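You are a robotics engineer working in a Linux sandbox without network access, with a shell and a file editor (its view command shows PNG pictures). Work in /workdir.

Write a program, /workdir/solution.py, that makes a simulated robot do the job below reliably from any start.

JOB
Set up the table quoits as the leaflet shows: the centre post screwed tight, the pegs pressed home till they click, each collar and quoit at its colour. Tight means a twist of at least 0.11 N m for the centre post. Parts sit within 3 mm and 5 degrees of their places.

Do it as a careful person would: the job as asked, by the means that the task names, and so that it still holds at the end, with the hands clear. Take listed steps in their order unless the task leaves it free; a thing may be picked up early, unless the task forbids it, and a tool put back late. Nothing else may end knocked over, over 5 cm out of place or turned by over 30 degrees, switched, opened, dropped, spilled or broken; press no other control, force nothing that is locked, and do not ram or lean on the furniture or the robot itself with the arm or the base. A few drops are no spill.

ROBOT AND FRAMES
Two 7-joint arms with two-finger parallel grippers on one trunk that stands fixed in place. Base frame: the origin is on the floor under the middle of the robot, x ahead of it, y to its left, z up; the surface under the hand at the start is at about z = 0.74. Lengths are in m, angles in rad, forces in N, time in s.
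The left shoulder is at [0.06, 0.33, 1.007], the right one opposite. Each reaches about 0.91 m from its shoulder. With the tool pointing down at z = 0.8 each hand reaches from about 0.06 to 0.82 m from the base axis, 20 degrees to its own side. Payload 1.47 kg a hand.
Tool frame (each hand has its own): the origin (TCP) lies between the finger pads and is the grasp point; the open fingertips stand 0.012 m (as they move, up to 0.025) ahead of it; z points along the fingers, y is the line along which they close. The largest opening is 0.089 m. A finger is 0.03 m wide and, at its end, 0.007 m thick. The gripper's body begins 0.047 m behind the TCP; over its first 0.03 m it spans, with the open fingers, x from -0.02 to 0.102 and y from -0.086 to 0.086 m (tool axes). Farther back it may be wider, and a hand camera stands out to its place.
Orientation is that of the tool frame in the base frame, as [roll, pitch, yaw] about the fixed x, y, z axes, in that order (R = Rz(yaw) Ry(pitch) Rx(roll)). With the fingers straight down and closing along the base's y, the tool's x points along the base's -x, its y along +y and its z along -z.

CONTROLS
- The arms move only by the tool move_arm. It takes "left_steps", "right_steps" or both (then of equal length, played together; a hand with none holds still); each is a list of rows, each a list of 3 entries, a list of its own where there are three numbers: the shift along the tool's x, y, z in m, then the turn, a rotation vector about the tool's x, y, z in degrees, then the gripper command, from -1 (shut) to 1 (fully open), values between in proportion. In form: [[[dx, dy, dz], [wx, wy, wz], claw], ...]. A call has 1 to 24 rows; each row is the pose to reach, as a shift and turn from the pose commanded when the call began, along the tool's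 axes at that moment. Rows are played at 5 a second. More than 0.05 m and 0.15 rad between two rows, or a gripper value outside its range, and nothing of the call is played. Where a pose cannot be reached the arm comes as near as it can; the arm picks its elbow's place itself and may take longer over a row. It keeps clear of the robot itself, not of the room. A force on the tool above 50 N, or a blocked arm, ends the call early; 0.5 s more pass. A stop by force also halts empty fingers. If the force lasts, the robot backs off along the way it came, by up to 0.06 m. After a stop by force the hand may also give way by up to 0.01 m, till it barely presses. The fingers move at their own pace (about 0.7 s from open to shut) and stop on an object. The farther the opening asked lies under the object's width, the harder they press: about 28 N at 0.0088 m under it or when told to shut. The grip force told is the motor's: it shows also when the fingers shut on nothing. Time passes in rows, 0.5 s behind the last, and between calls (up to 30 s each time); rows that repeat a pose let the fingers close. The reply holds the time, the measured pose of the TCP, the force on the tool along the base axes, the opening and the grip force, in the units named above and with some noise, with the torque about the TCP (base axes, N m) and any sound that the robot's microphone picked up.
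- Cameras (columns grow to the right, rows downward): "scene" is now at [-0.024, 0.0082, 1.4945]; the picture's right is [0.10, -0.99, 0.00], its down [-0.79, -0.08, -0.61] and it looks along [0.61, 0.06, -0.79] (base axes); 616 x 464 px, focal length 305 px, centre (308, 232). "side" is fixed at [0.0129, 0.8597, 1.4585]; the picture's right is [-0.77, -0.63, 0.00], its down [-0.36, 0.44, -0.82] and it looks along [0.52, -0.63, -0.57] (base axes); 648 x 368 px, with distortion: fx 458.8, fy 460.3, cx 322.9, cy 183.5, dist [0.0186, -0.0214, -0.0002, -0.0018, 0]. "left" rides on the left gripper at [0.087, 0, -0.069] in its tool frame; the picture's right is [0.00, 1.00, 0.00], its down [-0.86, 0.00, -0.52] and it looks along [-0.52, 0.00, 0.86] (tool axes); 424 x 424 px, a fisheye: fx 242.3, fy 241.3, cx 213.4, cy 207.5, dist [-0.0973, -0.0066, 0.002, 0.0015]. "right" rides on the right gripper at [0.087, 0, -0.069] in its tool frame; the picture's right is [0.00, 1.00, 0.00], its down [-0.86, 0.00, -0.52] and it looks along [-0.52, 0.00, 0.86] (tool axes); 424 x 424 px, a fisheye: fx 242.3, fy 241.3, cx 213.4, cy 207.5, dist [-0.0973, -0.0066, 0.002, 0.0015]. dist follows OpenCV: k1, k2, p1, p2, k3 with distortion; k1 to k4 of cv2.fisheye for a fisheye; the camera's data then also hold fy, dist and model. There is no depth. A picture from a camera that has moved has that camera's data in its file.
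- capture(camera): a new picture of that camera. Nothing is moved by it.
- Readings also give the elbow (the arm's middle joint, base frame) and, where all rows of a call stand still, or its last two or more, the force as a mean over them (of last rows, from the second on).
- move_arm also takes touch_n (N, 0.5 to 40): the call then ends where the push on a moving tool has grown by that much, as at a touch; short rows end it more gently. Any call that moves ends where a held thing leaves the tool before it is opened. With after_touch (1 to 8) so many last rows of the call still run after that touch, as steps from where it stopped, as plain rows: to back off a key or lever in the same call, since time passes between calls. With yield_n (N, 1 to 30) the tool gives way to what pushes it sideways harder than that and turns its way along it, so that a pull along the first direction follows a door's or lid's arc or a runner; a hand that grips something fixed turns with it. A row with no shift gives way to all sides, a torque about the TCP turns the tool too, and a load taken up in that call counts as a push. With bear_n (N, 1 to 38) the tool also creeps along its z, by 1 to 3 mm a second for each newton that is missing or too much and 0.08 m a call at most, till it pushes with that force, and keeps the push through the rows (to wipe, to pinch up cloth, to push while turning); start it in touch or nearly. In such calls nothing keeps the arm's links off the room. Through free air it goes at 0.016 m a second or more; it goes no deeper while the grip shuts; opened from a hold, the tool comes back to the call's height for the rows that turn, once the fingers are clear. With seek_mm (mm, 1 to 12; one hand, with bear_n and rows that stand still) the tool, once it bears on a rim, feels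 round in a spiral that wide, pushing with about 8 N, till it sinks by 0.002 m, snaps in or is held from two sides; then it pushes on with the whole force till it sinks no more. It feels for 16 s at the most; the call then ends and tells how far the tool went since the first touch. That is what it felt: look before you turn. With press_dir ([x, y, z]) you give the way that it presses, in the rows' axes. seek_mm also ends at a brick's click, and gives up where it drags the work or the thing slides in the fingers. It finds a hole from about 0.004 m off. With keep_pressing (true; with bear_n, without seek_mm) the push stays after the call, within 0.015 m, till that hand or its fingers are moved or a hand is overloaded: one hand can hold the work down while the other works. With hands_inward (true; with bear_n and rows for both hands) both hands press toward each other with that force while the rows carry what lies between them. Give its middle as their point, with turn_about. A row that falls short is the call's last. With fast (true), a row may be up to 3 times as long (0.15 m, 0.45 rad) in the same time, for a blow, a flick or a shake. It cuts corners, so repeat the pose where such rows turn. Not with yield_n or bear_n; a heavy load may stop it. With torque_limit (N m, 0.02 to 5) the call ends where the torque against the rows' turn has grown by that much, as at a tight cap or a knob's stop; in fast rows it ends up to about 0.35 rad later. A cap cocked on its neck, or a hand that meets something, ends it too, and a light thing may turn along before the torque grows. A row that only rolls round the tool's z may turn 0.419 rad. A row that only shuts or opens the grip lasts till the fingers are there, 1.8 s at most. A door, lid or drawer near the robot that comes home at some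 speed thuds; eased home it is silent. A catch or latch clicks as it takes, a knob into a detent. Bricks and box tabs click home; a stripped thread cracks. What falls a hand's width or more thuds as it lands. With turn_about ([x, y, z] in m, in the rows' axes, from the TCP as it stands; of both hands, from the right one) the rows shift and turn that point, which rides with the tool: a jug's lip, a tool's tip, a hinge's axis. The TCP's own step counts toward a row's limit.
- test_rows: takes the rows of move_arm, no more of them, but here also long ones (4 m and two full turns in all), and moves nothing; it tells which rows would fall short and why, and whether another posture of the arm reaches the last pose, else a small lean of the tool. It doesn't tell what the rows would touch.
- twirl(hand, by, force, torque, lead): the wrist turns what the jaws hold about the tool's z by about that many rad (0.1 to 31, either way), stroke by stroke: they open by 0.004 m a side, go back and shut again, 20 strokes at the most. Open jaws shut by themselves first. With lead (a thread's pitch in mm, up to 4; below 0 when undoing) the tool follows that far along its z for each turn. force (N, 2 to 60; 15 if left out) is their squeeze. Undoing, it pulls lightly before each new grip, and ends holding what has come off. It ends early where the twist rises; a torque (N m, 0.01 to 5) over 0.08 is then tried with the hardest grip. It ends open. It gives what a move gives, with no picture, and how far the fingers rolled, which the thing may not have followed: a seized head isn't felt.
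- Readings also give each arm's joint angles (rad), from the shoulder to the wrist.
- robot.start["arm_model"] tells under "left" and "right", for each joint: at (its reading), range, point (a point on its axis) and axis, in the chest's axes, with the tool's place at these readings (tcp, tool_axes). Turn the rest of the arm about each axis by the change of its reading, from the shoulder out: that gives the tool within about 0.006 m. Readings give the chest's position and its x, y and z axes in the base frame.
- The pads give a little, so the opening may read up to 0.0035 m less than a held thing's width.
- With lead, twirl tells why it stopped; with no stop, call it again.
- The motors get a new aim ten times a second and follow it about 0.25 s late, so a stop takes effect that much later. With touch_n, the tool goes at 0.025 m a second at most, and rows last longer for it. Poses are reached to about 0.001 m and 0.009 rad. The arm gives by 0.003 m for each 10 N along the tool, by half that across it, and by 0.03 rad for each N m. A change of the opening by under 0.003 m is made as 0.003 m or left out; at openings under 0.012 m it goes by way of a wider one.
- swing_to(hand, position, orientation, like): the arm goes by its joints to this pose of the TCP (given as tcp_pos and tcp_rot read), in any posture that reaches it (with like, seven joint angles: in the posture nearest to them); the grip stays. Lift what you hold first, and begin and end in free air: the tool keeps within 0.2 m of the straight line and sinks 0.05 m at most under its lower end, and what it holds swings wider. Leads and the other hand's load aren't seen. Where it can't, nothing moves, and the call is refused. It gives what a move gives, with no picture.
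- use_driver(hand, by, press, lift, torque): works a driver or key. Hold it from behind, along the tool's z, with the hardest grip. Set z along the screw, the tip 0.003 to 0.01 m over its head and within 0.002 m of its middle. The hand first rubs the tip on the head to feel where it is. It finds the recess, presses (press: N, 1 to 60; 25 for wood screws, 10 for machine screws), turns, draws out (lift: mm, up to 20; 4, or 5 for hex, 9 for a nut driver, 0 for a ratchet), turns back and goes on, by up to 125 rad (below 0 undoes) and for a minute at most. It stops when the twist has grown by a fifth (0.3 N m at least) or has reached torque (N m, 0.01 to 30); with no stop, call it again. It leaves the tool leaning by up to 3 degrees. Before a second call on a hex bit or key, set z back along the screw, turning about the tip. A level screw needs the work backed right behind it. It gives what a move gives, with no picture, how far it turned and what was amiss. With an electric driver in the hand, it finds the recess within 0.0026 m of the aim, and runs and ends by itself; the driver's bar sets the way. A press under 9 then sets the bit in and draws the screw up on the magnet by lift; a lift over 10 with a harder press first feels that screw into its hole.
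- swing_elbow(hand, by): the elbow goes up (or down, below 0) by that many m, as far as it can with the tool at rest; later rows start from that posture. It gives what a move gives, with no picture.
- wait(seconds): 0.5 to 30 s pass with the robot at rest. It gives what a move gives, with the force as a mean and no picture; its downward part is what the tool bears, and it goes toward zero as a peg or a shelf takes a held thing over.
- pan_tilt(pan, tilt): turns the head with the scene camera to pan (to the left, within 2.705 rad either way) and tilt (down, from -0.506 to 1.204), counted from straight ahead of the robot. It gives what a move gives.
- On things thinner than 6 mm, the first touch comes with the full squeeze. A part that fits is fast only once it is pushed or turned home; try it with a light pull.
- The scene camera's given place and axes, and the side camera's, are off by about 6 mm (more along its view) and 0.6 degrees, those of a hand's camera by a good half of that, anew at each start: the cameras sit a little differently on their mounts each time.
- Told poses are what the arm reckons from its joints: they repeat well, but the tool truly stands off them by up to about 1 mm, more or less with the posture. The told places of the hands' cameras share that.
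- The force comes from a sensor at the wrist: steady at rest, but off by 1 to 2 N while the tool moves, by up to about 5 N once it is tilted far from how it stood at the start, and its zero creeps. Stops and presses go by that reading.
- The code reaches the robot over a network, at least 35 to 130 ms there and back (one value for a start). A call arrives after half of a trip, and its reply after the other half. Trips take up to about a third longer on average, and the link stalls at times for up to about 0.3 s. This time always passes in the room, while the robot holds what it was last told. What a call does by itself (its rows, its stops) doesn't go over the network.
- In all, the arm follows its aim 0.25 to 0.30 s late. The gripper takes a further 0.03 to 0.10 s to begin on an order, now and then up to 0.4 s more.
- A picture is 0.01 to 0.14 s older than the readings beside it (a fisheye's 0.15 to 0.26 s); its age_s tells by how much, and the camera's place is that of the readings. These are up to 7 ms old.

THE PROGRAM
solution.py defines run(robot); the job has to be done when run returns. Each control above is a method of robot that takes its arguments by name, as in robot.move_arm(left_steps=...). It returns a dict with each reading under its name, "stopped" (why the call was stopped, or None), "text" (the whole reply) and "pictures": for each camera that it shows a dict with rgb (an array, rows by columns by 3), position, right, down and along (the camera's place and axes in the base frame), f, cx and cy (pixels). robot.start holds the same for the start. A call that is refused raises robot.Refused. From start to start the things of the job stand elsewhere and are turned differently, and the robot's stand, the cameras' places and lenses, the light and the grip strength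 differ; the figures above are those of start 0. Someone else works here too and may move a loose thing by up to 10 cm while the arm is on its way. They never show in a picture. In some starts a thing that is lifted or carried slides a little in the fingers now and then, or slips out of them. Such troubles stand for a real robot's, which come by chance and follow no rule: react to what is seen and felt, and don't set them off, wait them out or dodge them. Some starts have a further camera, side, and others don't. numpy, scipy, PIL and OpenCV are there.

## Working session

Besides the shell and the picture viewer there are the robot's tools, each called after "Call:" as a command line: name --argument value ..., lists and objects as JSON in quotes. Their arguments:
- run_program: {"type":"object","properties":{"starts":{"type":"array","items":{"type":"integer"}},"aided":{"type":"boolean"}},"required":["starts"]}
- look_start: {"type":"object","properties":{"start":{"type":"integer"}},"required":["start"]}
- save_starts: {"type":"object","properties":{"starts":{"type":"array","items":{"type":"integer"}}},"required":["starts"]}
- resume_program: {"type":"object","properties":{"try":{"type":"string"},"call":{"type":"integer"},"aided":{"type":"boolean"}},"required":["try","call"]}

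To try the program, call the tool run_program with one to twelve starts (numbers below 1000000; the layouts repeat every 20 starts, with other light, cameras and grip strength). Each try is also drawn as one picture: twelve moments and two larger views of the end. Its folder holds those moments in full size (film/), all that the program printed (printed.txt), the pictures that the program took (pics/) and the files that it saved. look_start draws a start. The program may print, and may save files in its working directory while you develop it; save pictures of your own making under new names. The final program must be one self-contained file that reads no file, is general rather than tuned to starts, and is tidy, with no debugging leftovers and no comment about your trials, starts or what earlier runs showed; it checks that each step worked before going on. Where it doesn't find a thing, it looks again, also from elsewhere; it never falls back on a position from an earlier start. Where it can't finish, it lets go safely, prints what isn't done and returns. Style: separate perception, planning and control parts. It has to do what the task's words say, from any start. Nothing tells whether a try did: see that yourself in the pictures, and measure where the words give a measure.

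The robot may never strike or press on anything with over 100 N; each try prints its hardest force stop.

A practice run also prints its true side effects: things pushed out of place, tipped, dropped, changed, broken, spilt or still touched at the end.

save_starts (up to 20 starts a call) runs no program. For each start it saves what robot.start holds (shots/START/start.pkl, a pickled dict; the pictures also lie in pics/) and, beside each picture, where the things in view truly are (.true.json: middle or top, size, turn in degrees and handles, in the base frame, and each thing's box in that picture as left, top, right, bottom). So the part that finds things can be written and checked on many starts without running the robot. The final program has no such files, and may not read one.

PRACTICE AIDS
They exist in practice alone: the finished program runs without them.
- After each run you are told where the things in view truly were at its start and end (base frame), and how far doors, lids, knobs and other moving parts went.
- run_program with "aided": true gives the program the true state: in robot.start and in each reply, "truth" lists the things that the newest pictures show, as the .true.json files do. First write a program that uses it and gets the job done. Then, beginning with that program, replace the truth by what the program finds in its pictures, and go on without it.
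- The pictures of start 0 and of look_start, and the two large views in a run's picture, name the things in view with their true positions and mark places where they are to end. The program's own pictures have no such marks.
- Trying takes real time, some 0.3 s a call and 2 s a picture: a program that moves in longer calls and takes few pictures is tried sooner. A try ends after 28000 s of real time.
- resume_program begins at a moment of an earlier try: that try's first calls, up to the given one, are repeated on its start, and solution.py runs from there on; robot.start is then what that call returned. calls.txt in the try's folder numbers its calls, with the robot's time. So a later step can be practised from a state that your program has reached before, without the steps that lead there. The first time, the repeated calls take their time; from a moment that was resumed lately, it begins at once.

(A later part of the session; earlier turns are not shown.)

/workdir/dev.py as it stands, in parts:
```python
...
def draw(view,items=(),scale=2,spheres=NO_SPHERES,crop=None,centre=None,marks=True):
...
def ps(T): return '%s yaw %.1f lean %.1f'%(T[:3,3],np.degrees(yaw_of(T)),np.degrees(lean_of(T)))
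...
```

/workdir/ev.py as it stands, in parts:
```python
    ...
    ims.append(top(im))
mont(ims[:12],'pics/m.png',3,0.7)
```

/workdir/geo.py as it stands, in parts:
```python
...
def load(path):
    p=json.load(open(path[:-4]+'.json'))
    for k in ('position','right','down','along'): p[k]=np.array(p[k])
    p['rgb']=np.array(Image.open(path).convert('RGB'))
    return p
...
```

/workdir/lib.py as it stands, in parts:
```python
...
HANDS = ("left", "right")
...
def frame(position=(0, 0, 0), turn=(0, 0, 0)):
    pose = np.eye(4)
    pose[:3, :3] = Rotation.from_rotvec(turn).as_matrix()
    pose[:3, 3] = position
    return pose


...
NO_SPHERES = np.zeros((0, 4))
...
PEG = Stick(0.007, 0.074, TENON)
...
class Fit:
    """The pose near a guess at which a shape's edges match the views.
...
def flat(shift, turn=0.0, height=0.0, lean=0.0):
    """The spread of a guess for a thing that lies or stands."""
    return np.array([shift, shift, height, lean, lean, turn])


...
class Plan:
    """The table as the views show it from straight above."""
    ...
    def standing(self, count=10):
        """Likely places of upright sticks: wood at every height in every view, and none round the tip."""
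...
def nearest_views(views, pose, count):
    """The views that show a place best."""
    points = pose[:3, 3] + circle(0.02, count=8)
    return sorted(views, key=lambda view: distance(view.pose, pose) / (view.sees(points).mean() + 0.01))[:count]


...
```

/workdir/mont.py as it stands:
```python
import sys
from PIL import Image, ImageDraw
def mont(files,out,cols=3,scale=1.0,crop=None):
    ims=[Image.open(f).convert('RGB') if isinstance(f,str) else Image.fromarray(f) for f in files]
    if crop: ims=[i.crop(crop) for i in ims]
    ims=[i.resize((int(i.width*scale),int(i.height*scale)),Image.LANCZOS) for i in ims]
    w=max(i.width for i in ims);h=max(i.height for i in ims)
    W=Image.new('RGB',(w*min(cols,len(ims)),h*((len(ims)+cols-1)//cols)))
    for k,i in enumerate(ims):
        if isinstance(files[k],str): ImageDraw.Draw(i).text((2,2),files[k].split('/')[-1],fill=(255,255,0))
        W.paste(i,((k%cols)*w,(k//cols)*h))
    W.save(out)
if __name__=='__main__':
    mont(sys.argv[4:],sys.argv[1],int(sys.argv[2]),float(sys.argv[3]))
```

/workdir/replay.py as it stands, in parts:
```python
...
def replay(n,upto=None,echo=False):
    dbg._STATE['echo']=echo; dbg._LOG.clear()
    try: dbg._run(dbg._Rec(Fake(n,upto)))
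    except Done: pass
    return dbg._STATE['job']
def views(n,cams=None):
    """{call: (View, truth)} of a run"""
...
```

```bash
cd /workdir && grep -v '   \. \|found\|transfer\|  cross True\|leaflet\|  dt ' runs/019_start0/trace.txt | cut -c1-150 | sed -n '/SCREW/,$p' | grep -v 'track peg\|held peg'; grep 'found' runs/019_start0/trace.txt | head -7
```

```text
81 t160 SCREW_POST
123 t247 TIGHTEN
144 t277 TIGHTEN
166 t304 TIGHTEN
187 t329   seated centre post [0.1 0.5 0.2] l0.4 m0.83/146 | err [0.1 0.8 0.2] y-132.0 T0
187 t329 FETCH peg
197 t345   INHAND peg [-37.4 -30.2  20.7  -0.7] F [0.3, -0.6, 0.1]
202 t354 PRESS
214 t367   seated peg [-0.1  0.5  0.7] l1.4 m0.81/94 | err [ -25.6 -399.9   -2.3] y-88.0 T0
214 t367 FETCH peg
223 t381   INHAND peg [ 1.6  0.7  0.2 -0.5] F [0.2, -0.2, -0.1]
230 t396 PRESS
240 t407   seated peg [-1.2  1.3  0.3] l2.4 m1.00/94 | err [-0.6  2.   0.3] y161.0 T0
240 t407 FETCH peg
249 t420   INHAND peg [ 0.2  1.1  0.4 -0.4] F [0.2, -0.1, -0.3]
255 t432   SLIDE peg [0.9 0.1 0.9 1.4] F [0.4, -0.4, 0.0]
255 t432 PRESS
259 t437   SLIDE peg [0.2 1.  0.8 3.8] F [-3.2, 1.9, 19.0]
261 t439   SLIDE peg [ 0.   0.2 -5.2  2.7] F [1.2, -1.1, 11.8]
267 t445   seated peg [ 0.4 -0.3  0.3] l3.0 m0.98/94 | err [0.  0.4 0.3] y-131.0 T3
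267 t445 SETBACK the peg is not in sight
268 t447 SURVEY
307 t527 SETBACK the peg is not in sight
307 t527 SURVEY
347 t620 SETBACK the peg is not in sight
347 t620 SETBACK it failed 3 times
347 t620 FETCH green collar
349 t636   track green collar True [0.5397 0.3618 0.7545] y0.0 l0.0 m0.97/237 3 | err [-0.3 -0.2  0.5] y-88.0 T0
352 t639   track green collar True [0.5398 0.3617 0.7545] y0.0 l0.0 m0.98/238 3 | err [-0.2 -0.3  0.5] y-88.0 T0
356 t646   INHAND green collar [-0.6 -0.  -0.1 -0. ] F [0.6, -0.3, 0.1]
358 t651   held green collar [-0.1 -0.3  0.6] [ 0.  -0.6 -0. ] m0.75/60 nominal | err [ 0.4 -0.5  0.5] y-101.0 T0 at [ 0.69  0.05  0.88 -1.1   0.    0
362 t660   seated green collar [ 0.4 -0.4  2.1] l3.3 m0.91/57 | err [ 1.  -0.9  2.6] y-101.0 T0
362 t660 FETCH red collar
364 t663   track red collar True [0.564  0.3195 0.7545] y-0.1 l0.0 m0.95/237 3 | err [-0.   0.5  0.5] y-171.0 T0
367 t666   track red collar True [0.5639 0.3194 0.7545] y-0.1 l0.0 m0.97/238 3 | err [-0.1  0.4  0.5] y-171.0 T0
371 t672   INHAND red collar [ 0.2  0.3 -0.  -0.1] F [0.8, -0.3, 0.0]
373 t677   held red collar [-0.3 -0.2  0.7] [ 0.  -1.1  0. ] m0.77/56 nominal | err [ 0.  -0.2 -0.4] y178.0 T0 at [ 0.6   0.15  0.88 -0.4   0.    0.  
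380 t689   seated red collar [ 0.2 -0.2  0.8] l2.8 m0.90/79 | err [0.8 0.3 0.3] y178.0 T0
380 t689 FETCH blue collar
382 t694   track blue collar True [0.6067 0.5939 0.7465] y-0.2 l0.0 m0.99/237 3 | err [-0.3 -0.1  0.5] y-118.0 T0
385 t697   track blue collar True [0.6066 0.5937 0.7465] y-0.2 l0.0 m1.00/238 3 | err [-0.4 -0.3  0.5] y-118.0 T0
389 t703   INHAND blue collar [-0.2  0.7  0.1 -0.2] F [0.5, -0.6, -0.1]
392 t711   held blue collar [-1.4 -0.2  1. ] [ 0.  -0.3 -0. ] m0.78/58 nominal | err [0.2 0.6 0.2] y179.0 T0 at [ 0.59 -0.03  0.88 -0.57  0.    0.  ]
399 t724   seated blue collar [ 1.4 -0.4  2.6] l2.5 m0.93/58 | err [ 1.4 -0.1  2.1] y179.0 T0
399 t724 FETCH yellow collar
401 t728   track yellow collar True [0.5425 0.2541 0.7545] y-0.3 l0.0 m0.86/237 3 | err [-0.5  0.1  0.5] y-88.0 T0
404 t731   track yellow collar True [0.5427 0.254  0.7545] y-0.3 l0.0 m0.91/238 3 | err [-0.3  0.   0.5] y-88.0 T0
408 t737   INHAND yellow collar [-0.4  0.5  0.3 -0. ] F [0.6, -0.6, -0.2]
410 t741   held yellow collar [-0.7 -0.1  0.8] [ 0.  -1.2 -0. ] m0.71/58 nominal | err [ 0.5 -0.3 -0.1] y-111.0 T0 at [ 0.51  0.06  0.88 -0.57  0.    
411 t744   SLIDE yellow collar [-0.7  0.4 -0.3  5.6] F [0.5, -0.6, -0.2]
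411 t744 SETBACK the yellow collar met something on its way down
412 t746 SURVEY
420 t767   SLIDE yellow collar [-1.  -0.7 -6.   8. ] F [0.7, -0.7, 0.1]
431 t792   held yellow collar [ 4.3 -0.1  1.9] [ 0.   0.5 -0. ] m0.68/56 nominal | err [ 1.1 -0.4 -5.3] y-100.0 T8 at [ 0.51  0.06  0.88 -0.57  0.    
433 t796   SLIDE yellow collar [-0.6  1.  -5.5  7.9] F [0.7, -0.1, 0.1]
433 t796 SETBACK the yellow collar met something on its way down
434 t798 SURVEY
444 t822   SLIDE yellow collar [-1.1 -0.7 -5.6  7.8] F [0.3, -0.5, 0.4]
453 t844   held yellow collar [4.5 0.  2. ] [0.  0.3 0. ] m0.66/56 nominal | err [ 0.9 -0.  -6.1] y-101.0 T8 at [ 0.51  0.06  0.88 -0.57  0.    0.  ]
455 t849   SLIDE yellow collar [-0.9  1.  -5.7  7.8] F [0.3, -0.6, 0.6]
455 t849 SETBACK the yellow collar met something on its way down
455 t849 SETBACK it failed 3 times
41 t88   found upper bar [0.4546 0.3881 0.758 ] y-93.8 l0.0
41 t88   found centre post [0.6277 0.2601 0.7901] y-0.0 l0.2
41 t88   found peg [0.6257 0.3152 0.7886] y0.0 l0.1
41 t88   found peg [0.6232 0.415  0.7888] y0.0 l0.2
41 t88   found peg [0.6256 0.364  0.7886] y0.0 l0.1
41 t88   found peg None
41 t88   found green collar [0.5393 0.3618 0.7545] y0.0 l0.0
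```

```bash
cd /workdir
python3 - <<'EOF'
import pickle, numpy as np
s,L=pickle.load(open('runs/019_start0/log.pkl','rb'))
def th(r,n,near):
    t=r['truth']; t=t['things'] if isinstance(t,dict) else t
    c=[x for x in t if n in x['name'] and np.linalg.norm(np.array(x['centre'][:2])-near[:2])<0.1]
    c=sorted(c,key=lambda x:np.linalg.norm(np.array(x['centre'][:2])-near[:2]))
    return (c[0]['centre'],c[0]['tilt'],c[0]['yaw']) if c else None
for i in list(range(227,240))+list(range(252,268))+[346,409,410,454]:
    n,k,r=L[i]
    if n!='move_arm': continue
    p=np.array(r['left_tcp_pos'])
    print(i+1,[a for a in k if 'steps' not in a],r['left_tcp_pos'],r['left_tcp_rot'][:2],r['left_force'],th(r,'peg',p if i<300 else np.array([.506,.062])),th(r,'lower',p),'SNAP' if 'snap' in r['text'] else '')
EOF
sed -n '/^123 /,/^187 /p' runs/019_start0/trace.txt | grep '   \. \|TIGHT' | cut -c1-130 | awk '{print $1,$5,$6,$7,$8,$9,$10,$11,$12,$13,$14,$15,$16}' | tail -42
```

```text
229 ['touch_n'] [0.6943, 0.0479, 0.8198] [3.141, -0.003] [0.2, -0.5, 0.3] ([0.695, 0.046, 0.797], 1, 161.0) ([0.604, 0.053, 0.757], 0, -93.0) 
230 ['bear_n', 'seek_mm', 'press_dir'] [0.6911, 0.0496, 0.8131] [-3.135, -0.007] [0.8, -0.6, -0.5] ([0.692, 0.048, 0.791], 1, 161.0) ([0.603, 0.053, 0.757], 0, -93.0) 
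231 [] [0.6912, 0.0495, 0.8131] [-3.135, -0.007] [-1.5, 0.7, 4.4] ([0.692, 0.048, 0.791], 1, 161.0) ([0.603, 0.053, 0.757], 0, -93.0) 
232 [] [0.6912, 0.0495, 0.8129] [-3.131, -0.009] [-1.3, 1.1, 7.6] ([0.692, 0.048, 0.79], 1, 161.0) ([0.603, 0.053, 0.757], 0, -93.0) 
233 [] [0.691, 0.0495, 0.8125] [-3.131, -0.012] [-1.8, 0.4, 9.7] ([0.692, 0.048, 0.79], 1, 161.0) ([0.603, 0.053, 0.757], 0, -93.0) 
234 [] [0.691, 0.0494, 0.8118] [-3.129, -0.014] [-2.0, 1.2, 12.2] ([0.692, 0.048, 0.789], 1, 161.0) ([0.603, 0.053, 0.757], 0, -93.0) 
235 [] [0.6909, 0.0496, 0.8076] [-3.129, -0.016] [0.2, -0.7, 10.2] ([0.692, 0.048, 0.785], 1, 161.0) ([0.603, 0.053, 0.757], 0, -93.0) SNAP
236 [] [0.6889, 0.0505, 0.8075] [-3.131, -0.01] [1.7, -0.7, 2.9] ([0.69, 0.049, 0.785], 1, 161.0) ([0.601, 0.054, 0.757], 0, -93.0) 
237 [] [0.6887, 0.0507, 0.8075] [-3.133, -0.007] [1.1, -0.7, 0.4] ([0.69, 0.049, 0.785], 0, 161.0) ([0.6, 0.054, 0.757], 0, -93.0) 
238 [] [0.6886, 0.0507, 0.8075] [-3.133, -0.007] [0.5, -0.6, -0.1] ([0.69, 0.049, 0.785], 0, 161.0) ([0.6, 0.054, 0.757], 0, -93.0) 
239 [] [0.6881, 0.0507, 0.8681] [-3.133, -0.009] [0.4, -0.5, 0.0] ([0.69, 0.049, 0.785], 0, 161.0) ([0.6, 0.054, 0.757], 0, -93.0) 
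254 ['touch_n'] [0.5107, 0.0582, 0.8189] [-3.138, 0.009] [-0.2, -0.2, -0.2] ([0.511, 0.057, 0.796], 0, -130.0) ([0.6, 0.054, 0.757], 0, -93.0) 
255 ['bear_n', 'seek_mm', 'press_dir'] [0.5101, 0.0588, 0.813] [3.138, 0.014] [0.4, -0.4, 0.0] ([0.511, 0.058, 0.79], 2, -130.0) ([0.6, 0.054, 0.757], 0, -93.0) 
256 [] [0.5103, 0.0586, 0.813] [3.138, 0.017] [-2.3, 1.4, 6.3] ([0.511, 0.058, 0.79], 2, -130.0) ([0.6, 0.054, 0.757], 0, -93.0) 
257 [] [0.5104, 0.0585, 0.8126] [3.14, 0.012] [-1.6, 0.9, 10.4] ([0.511, 0.058, 0.79], 3, -130.0) ([0.6, 0.054, 0.757], 0, -93.0) 
258 [] [0.5107, 0.0584, 0.8122] [3.142, 0.01] [-1.9, 1.8, 14.2] ([0.511, 0.057, 0.79], 3, -130.0) ([0.6, 0.054, 0.757], 0, -93.0) 
259 [] [0.511, 0.0582, 0.8119] [3.14, 0.007] [-3.2, 1.9, 19.0] ([0.511, 0.057, 0.789], 4, -130.0) ([0.6, 0.054, 0.757], 0, -93.0) 
260 [] [0.5111, 0.058, 0.8116] [-3.141, 0.002] [-1.7, 1.5, 21.6] ([0.512, 0.057, 0.789], 4, -130.0) ([0.6, 0.054, 0.757], 0, -93.0) 
261 [] [0.5106, 0.0585, 0.8038] [3.138, 0.0] [1.2, -1.1, 11.8] ([0.511, 0.058, 0.787], 3, -131.0) ([0.6, 0.054, 0.757], 0, -93.0) 
262 [] [0.5105, 0.0589, 0.8024] [3.14, -0.002] [-0.1, 0.5, 15.4] ([0.511, 0.058, 0.785], 3, -131.0) ([0.6, 0.054, 0.757], 0, -93.0) SNAP
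263 [] [0.508, 0.0605, 0.8023] [3.138, 0.007] [2.3, -1.2, 2.8] ([0.508, 0.06, 0.785], 3, -131.0) ([0.597, 0.056, 0.757], 0, -93.0) 
264 [] [0.5072, 0.0615, 0.8023] [3.138, 0.014] [-0.2, 0.4, 0.7] ([0.507, 0.061, 0.785], 3, -131.0) ([0.596, 0.056, 0.757], 0, -93.0) 
265 [] [0.5073, 0.0615, 0.8023] [3.138, 0.014] [0.5, -0.2, 0.1] ([0.507, 0.061, 0.785], 3, -131.0) ([0.596, 0.056, 0.757], 0, -93.0) 
266 [] [0.5079, 0.0614, 0.863] [3.138, 0.014] [0.4, -0.3, 0.1] ([0.507, 0.061, 0.785], 3, -131.0) ([0.596, 0.056, 0.757], 0, -93.0) 
268 [] [0.5076, 0.0617, 0.8823] [3.138, 0.014] [0.3, 0.0, -0.2] ([0.507, 0.061, 0.785], 3, -131.0) ([0.596, 0.056, 0.757], 0, -93.0) 
411 ['touch_n'] [0.5066, 0.0621, 0.842] [-3.141, -0.004] [0.5, -0.6, -0.2] ([0.506, 0.061, 0.785], 0, -131.0) ([0.596, 0.057, 0.757], 0, -93.0) 
455 ['touch_n'] [0.5072, 0.0624, 0.8266] [-3.14, 0.007] [0.3, -0.6, 0.6] ([0.506, 0.062, 0.785], 1, -132.0) ([0.596, 0.057, 0.757], 0, -93.0) 
141 [0.6062, 0.0503, 0.797] F [0.5, -1.1, 0.9] Tz 0.01 w 0.0336 
144            
145 {'touch_n': 3} [0.6064, 0.0515, 0.797] F [0.6, -0.2, 0.7] Tz 0.01 w
146 [0.6074, 0.0508, 0.7969] F [-3.0, 1.9, 9.1] Tz 0.0 w 0.0336 
147 [0.6081, 0.0503, 0.7966] F [-4.2, 2.1, 17.2] Tz 0.01 w 0.0336 
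148 [0.6084, 0.0502, 0.7966] F [-3.5, 2.2, 21.8] Tz -0.01 w 0.0336 
149 [0.6086, 0.0501, 0.7965] F [-2.7, 1.4, 23.9] Tz 0.01 w 0.0336 
150 {'torque_limit': 0.187} [0.608, 0.0504, 0.797] F [-1.2, 0.6, 2.0] Tz 0.03 w
151 [0.6096, 0.0499, 0.7966] F [-3.2, 1.6, 10.2] Tz 0.01 w 0.0336 
152 [0.6101, 0.0496, 0.7965] F [-4.9, 2.3, 17.2] Tz 0.01 w 0.0336 
153 [0.6106, 0.0492, 0.7965] F [-5.3, 2.9, 23.4] Tz 0.0 w 0.0336 
154 [0.6105, 0.0491, 0.7965] F [-3.8, 2.8, 23.0] Tz 0.13 w 0.0336 
155 [0.6109, 0.0491, 0.7965] F [-3.5, 2.5, 22.9] Tz 0.17 w 0.0336 
156 [0.611, 0.049, 0.7965] F [-3.7, 2.3, 23.1] Tz 0.19 w 0.0336 
157 [0.6113, 0.0486, 0.7964] F [-2.4, 1.3, 22.4] Tz 0.19 w 0.0336 
158 [0.6115, 0.0485, 0.7964] F [-2.4, 1.6, 22.5] Tz 0.21 w 0.0336 
159 [0.6115, 0.0486, 0.7964] F [-1.8, 1.2, 22.4] Tz 0.16 w 0.0336 
160 [0.6114, 0.0484, 0.7964] F [-3.3, 1.2, 22.4] Tz 0.17 w 0.0336 
161 [0.6093, 0.0498, 0.7966] F [4.3, -2.3, 10.6] Tz 0.03 w 0.0336 
162 [0.6072, 0.0506, 0.7968] F [0.2, -0.8, 3.4] Tz 0.01 w 0.0336 
163 [0.6062, 0.0514, 0.7968] F [-0.4, -0.1, 0.8] Tz 0.01 w 0.0336 
165 [0.6068, 0.0515, 0.8042] F [0.3, -0.5, 0.2] Tz -0.01 w 0.0336 
166            
167 {'touch_n': 3} [0.6067, 0.0514, 0.7969] F [-0.3, 0.3, 0.9] Tz 0.0 w
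168 [0.6073, 0.0505, 0.7965] F [-2.1, 1.8, 8.8] Tz -0.01 w 0.0336 
169 [0.6081, 0.0502, 0.7966] F [-5.2, 3.7, 17.4] Tz -0.01 w 0.0336 
170 [0.6087, 0.0499, 0.7964] F [-6.3, 3.7, 24.6] Tz 0.0 w 0.0336 
171 [0.6089, 0.0498, 0.7963] F [-3.3, 3.0, 28.5] Tz -0.02 w 0.0336 
172 {'torque_limit': 0.187} [0.6084, 0.0492, 0.797] F [-0.8, -0.5, 1.4] Tz 0.02 w
173 [0.6103, 0.0485, 0.7965] F [-3.6, 1.3, 10.6] Tz 0.02 w 0.0336 
174 [0.6108, 0.0483, 0.7964] F [-6.1, 2.6, 18.6] Tz 0.01 w 0.0336 
175 [0.6112, 0.0481, 0.7964] F [-3.7, 2.4, 23.7] Tz -0.02 w 0.0336 
176 [0.6116, 0.0479, 0.7964] F [-5.7, 3.5, 30.2] Tz -0.01 w 0.0336 
177 [0.6117, 0.0478, 0.7964] F [-5.4, 2.1, 30.0] Tz 0.19 w 0.0336 
178 [0.6118, 0.0477, 0.7964] F [-5.4, 1.9, 30.3] Tz 0.28 w 0.0336 
179 [0.6118, 0.0476, 0.7964] F [-2.7, 1.0, 29.4] Tz 0.2 w 0.0336 
180 [0.6119, 0.0476, 0.7964] F [-3.0, 1.3, 29.6] Tz 0.25 w 0.0336 
181 [0.6119, 0.0476, 0.7964] F [-3.0, 0.7, 29.5] Tz 0.22 w 0.0336 
182 [0.6111, 0.048, 0.7967] F [3.9, -3.1, 17.9] Tz 0.08 w 0.0336 
183 [0.6087, 0.0491, 0.7969] F [2.5, -1.9, 8.8] Tz -0.02 w 0.0336 
184 [0.6063, 0.0503, 0.797] F [2.4, -1.2, 2.5] Tz 0.0 w 0.0336 
185 [0.6061, 0.0502, 0.797] F [1.3, -0.8, 0.9] Tz 0.01 w 0.0336 
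```

```bash
cd /workdir && cat mk.py ev.py; cat > t1.py <<'EOF'
from dev import *
j=replay('019_0',41); V=views('019_0',{h:j.arms[h].camera for h in HANDS})
vs=list(V.values())[:7]
plan=Plan(vs); print(plan.standing())
sc=j.scene
for y in (0.464,):
    g=frame((0.622,y,0.788)); nv=nearest_views(vs,g,4)
    f=Fit(PEG,g,nv,flat(0.008,0,0.0005,0.004),NO_SPHERES,9); print(ps(f.pose),f.match,f.expected)
ims=[draw(v,[(PEG,g)],1,marks=False) for v in vs[2:]]+[draw(vs[0],[],1)]
Image.fromarray(np.vstack([np.hstack(ims[:3]),np.hstack(ims[3:])])).save('pics/m.png')
EOF
python3 t1.py
```

```text
"""cache survey views of runs: mk.py 013_21 ..."""
from dev import *
for n in sys.argv[1:]:
    log=pickle.load(open(folder(n)+'/log.pkl','rb'))[1]
    caps=[k for k,e in enumerate(log,1) if e[0]=='capture']
    j=replay(n,caps[16]); V=views(n,{h:j.arms[h].camera for h in HANDS})
    vs=[V[i] for i in caps[:7]]
    T={}
    for v in vs:
        for t in v.truth or []: T[(t['name'],tuple(t['centre']))]=t
    pickle.dump((vs,list(T.values()),[V[i] for i in caps[7:17]]),open('cache/%s.pkl'%n,'wb'))
from dev import *
ims=[]
for f in sorted(glob.glob('cache/%s*'%(sys.argv[1] if len(sys.argv)>1 else ''))):
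    vs,T,_=pickle.load(open(f,'rb'))
    for v in vs: v.scores={}
    t=time.time(); P=Plan(vs); S=Scene(); S.read_surroundings(P); ok=S.find_cross(P); S.find_parts(P)
    dbg._STATE['truth']=T; out=[]
    pegs=np.array([t['centre'] for t in T if t['name']=='peg']); pegs=pegs[np.argsort(pegs[:,1])]
    dbg._STATE['truth']=T+[dict(name='peg',centre=list(2*pegs[0]-pegs[1]),yaw=0,tilt=0)]
    for p in S.parts:
        if p.pose is None: out.append(p.name+' MISSING'); continue
        key={'upper bar':'upper cross'}.get(p.name,p.name)
        tt=min((t for t in dbg._STATE['truth'] if key in t['name']),key=lambda t:np.linalg.norm(t['centre']-p.pose[:3,3]))
        e=(p.pose[:3,3]-tt['centre'])*1000; dl=np.degrees(lean_of(p.pose))-tt['tilt']
        if np.linalg.norm(e)>2.6 or abs(dl)>4: out.append('%s %s l%.0f/%d'%(p.name,np.round(e,1),np.degrees(lean_of(p.pose)),tt['tilt']))
    print(f[6:-4],ok,'leaf',S.leaflet[:,:2].min(0,initial=9),S.leaflet[:,1].max(initial=-9).round(2),'trays %.3f'%(S.trays.sum()*Plan.cell**2),len(P.standing()),'%.1fs'%(time.time()-t),out)
    im=np.dstack([S.trays*150+P.field*60,P.bare*120+P.field*60,(P.score('grey',TRAY)*200)]).astype(np.uint8)
    for c in P.standing(): cv2.circle(im,tuple(int(x) for x in ((c-Plan.corner)/Plan.cell)[::-1]),3,(255,255,255),1)
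    for c in S.leaflet[::15,:2]: cv2.circle(im,tuple(int(x) for x in ((c-Plan.corner)/Plan.cell)[::-1]),2,(255,255,0),1)
    ims.append(top(im))
mont(ims[:12],'pics/m.png',3,0.7)
[array([0.6175, 0.4625]), array([0.6325, 0.26  ]), array([0.625, 0.415]), array([0.6275, 0.315 ]), array([0.6275, 0.365 ]), array([0.47  , 0.4375]), array([0.6125, 0.44  ]), array([0.5975, 0.0425]), array([0.46  , 0.3325]), array([0.605, 0.095])]
[0.6208 0.4648 0.7888] yaw -0.0 lean 0.2 0.7205882352941176 408
```

View /workdir/pics/m.png

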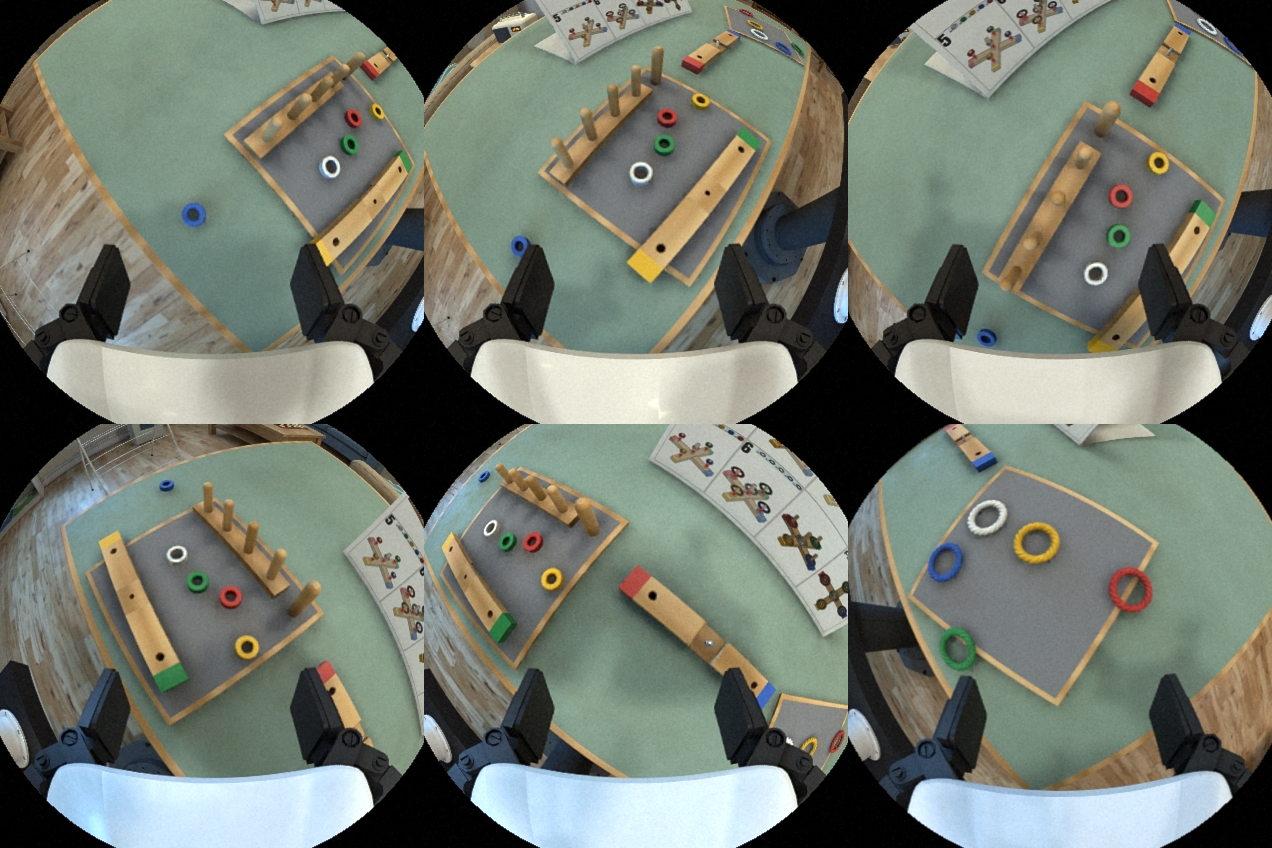

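```bash
cd /workdir; wc -l src/*; cat build.sh; cat src/00_head.py src/10_shapes.py
```

```text
  136 src/00_head.py
  150 src/10_shapes.py
  306 src/20_vision.py
  198 src/30_scene.py
  259 src/40_plan.py
  181 src/50_control.py
  193 src/55_skills.py
  231 src/60_job.py
 1654 total
#!/bin/bash
# ./build.sh lib | dev | final
cd /workdir; cat src/[0-9]*.py > lib.py; cat lib.py debug.py > dbg.py
[ "$1" = dev ] && cp dbg.py solution.py; [ "$1" = final ] && cp lib.py solution.py
python3 -c "import lib, dbg"
"""Set up the table quoits: cross, centre post, pegs, collars, quoits.

The file has four parts: perception (pictures to poses), planning (poses to
grips and routes), control (grips and routes to robot calls) and the job.
Poses are 4 x 4 matrices in the base frame; units are m, rad and N.
"""
import itertools

import cv2
import numpy as np
from scipy.spatial.transform import Rotation

# ----------------------------------------------------------------------------
# The kit, the leaflet and the robot
# ----------------------------------------------------------------------------

TABLE = 0.74
TRAY = TABLE + 0.008
RACK = TRAY + 0.015
DECK = TABLE + 0.02                # top face of the cross
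STUD_TOP = DECK + 0.014
TENON = 0.012
HOLE_PITCH = 0.09
THREAD_PITCH = 0.001
TIGHT = 0.11

# The leaflet's view from above, in the frame of the cross: x to green, y to red.
SEATS = {"green": (HOLE_PITCH, 0.0), "red": (0.0, HOLE_PITCH), "blue": (0.0, -HOLE_PITCH),
         "yellow": (-HOLE_PITCH, 0.0), "white": (0.0, 0.0)}

HANDS = ("left", "right")
SHOULDER = {"left": np.array([0.06, 0.33, 1.007]), "right": np.array([0.06, -0.33, 1.007])}
FULL_OPENING = 0.0888
CAMERA_AT = np.array([0.087, 0.0, -0.069])
CAMERA_ALONG = np.array([-0.517, 0.0, 0.856])
CAMERA_TILT = 0.543                # at this tilt of the tool its camera looks straight down
UP = np.array([0.0, 0.0, 1.0])


class Setback(Exception):
    """A step did not work; the text says what was seen or felt."""


def frame(position=(0, 0, 0), turn=(0, 0, 0)):
    pose = np.eye(4)
    pose[:3, :3] = Rotation.from_rotvec(turn).as_matrix()
    pose[:3, 3] = position
    return pose


def shifted(pose, by):
    return frame(by) @ pose


def apply(pose, points):
    return np.asarray(points) @ pose[:3, :3].T + pose[:3, 3]


def inverse(pose):
    return np.linalg.inv(pose)


def unit(vectors):
    return vectors / (np.linalg.norm(vectors, axis=-1, keepdims=True) + 1e-12)


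def wrap(angle):
    return (angle + np.pi) % (2 * np.pi) - np.pi


def ramp(value, zero, one):
    return np.clip((value - zero) / (one - zero), 0, 1)


def yaw_of(pose):
    return np.arctan2(pose[1, 0], pose[0, 0])


def lean_of(pose):
    return np.arccos(np.clip(pose[2, 2], -1, 1))


def turn_between(a, b):
    """The shortest rotation vector that takes the direction a to b."""
    axis = np.cross(a, b)
    return unit(axis) * np.arctan2(np.linalg.norm(axis), np.dot(a, b))


def distance(a, b):
    return np.linalg.norm(a[:3, 3] - b[:3, 3])


def circle(radius, z=0.0, count=24):
    angle = np.linspace(0, 2 * np.pi, count, endpoint=False)
    return np.column_stack([radius * np.cos(angle), radius * np.sin(angle), np.full(count, z)])


def grid(*axes):
    return np.array(list(itertools.product(*axes)), float)


def balls(centres, radius):
    return np.column_stack([centres, np.full(len(centres), radius)])


def carried(pose, spheres):
    return np.column_stack([apply(pose, spheres[:, :3]), spheres[:, 3]])


NO_SPHERES = np.zeros((0, 4))


def fingertip(opening):
    """How far the fingertips stand ahead of the TCP; they swing on 55 mm links."""
    return np.sqrt(0.055 ** 2 - (opening / 2 - 0.0095) ** 2) - 0.0303


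def hand_boxes(opening):
    """The hand as boxes (lowest corner, highest corner) in the tool frame; the camera is last."""
    half, tip = opening / 2, fingertip(opening)
    finger = [(0.015, half, half + 0.007, tip - 0.011, tip),
              (0.015, half, half + 0.013, tip - 0.040, tip - 0.010),
              (0.018, half, half + 0.022, tip - 0.056, tip - 0.036),
              (0.016, min(half, 0.014), half + 0.015, -0.05, min(tip - 0.045, -0.03)),
              (0.008, half + 0.01, half + 0.035, tip - 0.066, tip - 0.044),
              (0.008, half + 0.02, min(half + 0.05, 0.086), tip - 0.095, tip - 0.058)]
    boxes = [[(-x, min(side * y0, side * y1), z0), (x, max(side * y0, side * y1), z1)]
             for x, y0, y1, z0, z1 in finger for side in (1, -1)]
    boxes += [[(-0.024, -0.05, -0.10), (0.033, 0.05, -0.047)],
              [(-0.038, -0.05, -0.19), (0.038, 0.05, -0.10)],
              [(-0.056, -0.018, -0.124), (-0.024, 0.018, -0.081)],
              [(-0.07, -0.06, -0.30), (0.05, 0.06, -0.17)],
              [(0.036, -0.008, -0.13), (0.09, 0.008, -0.088)],
              [(0.078, -0.015, -0.102), (0.113, 0.015, -0.066)]]
    return np.array(boxes)


# ----------------------------------------------------------------------------
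# Perception: the shapes of the parts
# ----------------------------------------------------------------------------
# A shape gives the edges that an eye at some place sees of it, as a list of
# (colour on the inner side, points, tangents, outward directions); spheres that
# fill it; and a stencil of (colour, weight, points) to find it by from above.

def outline(vertices, eye, spacing):
    """Points, tangents and outward directions on the outline of a convex solid."""
    axis = unit(np.clip(eye, vertices.min(0), vertices.max(0)) - eye)
    across = unit(np.cross(axis, (0.31, 0.57, 0.76)))
    rays = vertices - eye
    flat = rays @ np.column_stack([across, np.cross(axis, across)]) / np.maximum(rays @ axis, 1e-6)[:, None]
    corners = vertices[cv2.convexHull(flat.astype(np.float32), returnPoints=False).ravel()]
    sides = np.roll(corners, -1, axis=0) - corners
    ends = np.cumsum(np.linalg.norm(sides, axis=1))
    along = np.arange(spacing / 2, ends[-1], spacing)
    which = np.searchsorted(ends, along)
    tangents = unit(sides[which])
    points = corners[which] + sides[which] - tangents * (ends[which] - along)[:, None]
    return points, tangents, points - vertices.mean(0)


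def rim(colour, radius, centre, outward, count):
    spokes = circle(1.0, count=count)
    return colour, centre + radius * spokes, np.cross(UP, spokes), outward * spokes


def chosen(colour, edge, keep):
    return (colour, *(values[keep] for values in edge))


class Bar:
    """A cross bar about its middle, with the first colour at its +x end."""
    half = np.array([0.128, 0.018, 0.01])
    paint_from = 0.106
    width = 0.036
    height = 0.02
    yaws = np.radians(np.arange(0, 360, 4))

    def __init__(self, front, back, holes):
        self.ends = ((front, 1), (back, -1))
        self.holes = holes
        self.spheres = balls(grid(np.linspace(-0.124, 0.124, 36), np.linspace(-0.014, 0.014, 5), [0.006]), 0.004)
        along = np.r_[-0.1:-0.025:0.008, 0.028:0.101:0.008]
        self.stencil = [("wood", 0.5, grid(along, (-0.012, 0, 0.012))),
                        ("wood", -0.4, grid(along, (-0.032, 0.032)))]
        self.stencil += [(colour, 0.25, grid(side * np.array([0.111, 0.117, 0.123]), (-0.012, 0, 0.012)))
                         for colour, side in self.ends]

    def edges(self, eye):
        edge = outline(grid(*zip(-self.half, self.half)), eye, 0.003)
        x = edge[0][:, 0]
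        found = [chosen("wood", edge, (abs(x) > 0.026) & (abs(x) < self.paint_from - 0.004))]
        for colour, side in self.ends:
            found.append(chosen(colour, edge, side * x > self.paint_from + 0.003))
            line = grid([side * self.paint_from], np.linspace(-0.014, 0.014, 8), [self.half[2]])
            found.append((colour, line, np.tile((0, 1.0, 0), (8, 1)), np.tile((-side, 0, 0.0), (8, 1))))
        return found + [rim("light", radius, (x, 0, self.half[2]), -1, 16) for x, radius in self.holes]


class Cross:
    """Both bars joined, in the frame of the upper one."""
    height = Bar.height
    yaws = Bar.yaws
    lower_in_upper = frame(turn=(0, 0, -np.pi / 2))

    def __init__(self, lower, upper):
        self.bars = [(lower, self.lower_in_upper)] + ([(upper, np.eye(4))] if upper else [])
        self.spheres = np.vstack([carried(pose, bar.spheres) for bar, pose in self.bars])
        self.stencil = [(colour, weight / len(self.bars), points @ pose[:2, :2].T)
                        for bar, pose in self.bars for colour, weight, points in bar.stencil]

    def edges(self, eye):
        return [(colour, apply(pose, points), tangents @ pose[:3, :3].T, outward @ pose[:3, :3].T)
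                for bar, pose in self.bars for colour, points, tangents, outward in bar.edges(apply(inverse(pose), eye))]


class Stick:
    """A peg or the post about its middle, with its tapered end at +z."""

    def __init__(self, radius, height, tenon):
        self.width, self.height, self.tenon = 2 * radius, height, tenon
        top, foot = height / 2, -height / 2
        self.shaft = np.vstack([circle(radius, foot + tenon), circle(radius, top - 0.009),
                                circle(radius - 0.001, top - 0.004), circle(radius - 0.0035, top)])
        self.tip = np.vstack([circle(0.0038, foot), circle(0.0048, foot + 0.0015), circle(0.0048, foot + tenon)])
        self.spheres = balls(grid([0], [0], np.linspace(foot + radius, top - radius, 12)), radius)

    def edges(self, eye):
        shaft = outline(self.shaft, eye, 0.0015)
        if not self.tenon:
            return [("round wood", *shaft)]
        shoulder = self.tenon - self.height / 2
        tip = outline(self.tip, eye, 0.001)
        to_shoulder = (shoulder - eye[2]) / (tip[0][:, 2:] - eye[2] + 1e-9)
        clear = np.linalg.norm((eye + to_shoulder * (tip[0] - eye))[:, :2], axis=1) > self.width / 2 + 0.001
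        return [chosen("round wood", shaft, shaft[0][:, 2] > shoulder + 0.001),
                chosen("round wood", tip, clear & (tip[0][:, 2] < shoulder - 0.001))]


class Collar:
    width = 0.0285
    height = 0.013
    yaws = (0.0,)

    def __init__(self, colour):
        self.colour = colour
        self.bore = 0.0095 if colour == "white" else 0.0076
        outer, top = self.width / 2, self.height / 2
        self.body = np.vstack([circle(radius, side * z, 36) for side in (1, -1)
                               for radius, z in ((outer, top - 0.0015), (outer - 0.0012, top))])
        self.spheres = balls(np.vstack([circle(0.0105, z, 12) for z in (-0.0025, 0.0025)]), 0.004)
        self.stencil = [(colour, 1.0, circle(0.0115)[:, :2]), (colour, -1.0, circle(0.023)[:, :2])]

    def edges(self, eye):
        top = np.array([0, 0, np.sign(eye[2]) * (self.height / 2 - 0.0005)])
        bore = rim("light", self.bore, top, -1, 24)
        if self.colour == "white":
            return [rim("white", self.width / 2 - 0.0002, top, 1, 48), bore]
        return [(self.colour, *outline(self.body, eye, 0.002)), bore]


class Quoit:
    radius = 0.024
    rope = 0.0053
    width = 2 * (radius + rope)
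    height = 0.011
    yaws = (0.0,)

    def __init__(self, colour):
        self.colour = colour
        self.spheres = balls(circle(self.radius, count=24), self.height / 2)
        self.stencil = [(colour, 1.0, circle(self.radius, count=48)[:, :2]),
                        (colour, -0.5, circle(0.012)[:, :2]), (colour, -0.5, circle(0.037, count=48)[:, :2])]

    def edges(self, eye):
        core = circle(self.radius, count=60)
        tangents = unit(np.cross(UP, core))
        sideways = unit(np.cross(tangents, core - eye))
        return [(self.colour, core + side * self.rope * sideways, tangents, side * sideways) for side in (1, -1)]


PEG_HOLES = [(HOLE_PITCH, 0.005), (-HOLE_PITCH, 0.005)]
LOWER_BAR = Bar("blue", "red", PEG_HOLES)
UPPER_BAR = Bar("green", "yellow", PEG_HOLES + [(0.0, 0.0036)])
POST = Stick(0.009, 0.084, 0.0)
PEG = Stick(0.007, 0.074, TENON)
```

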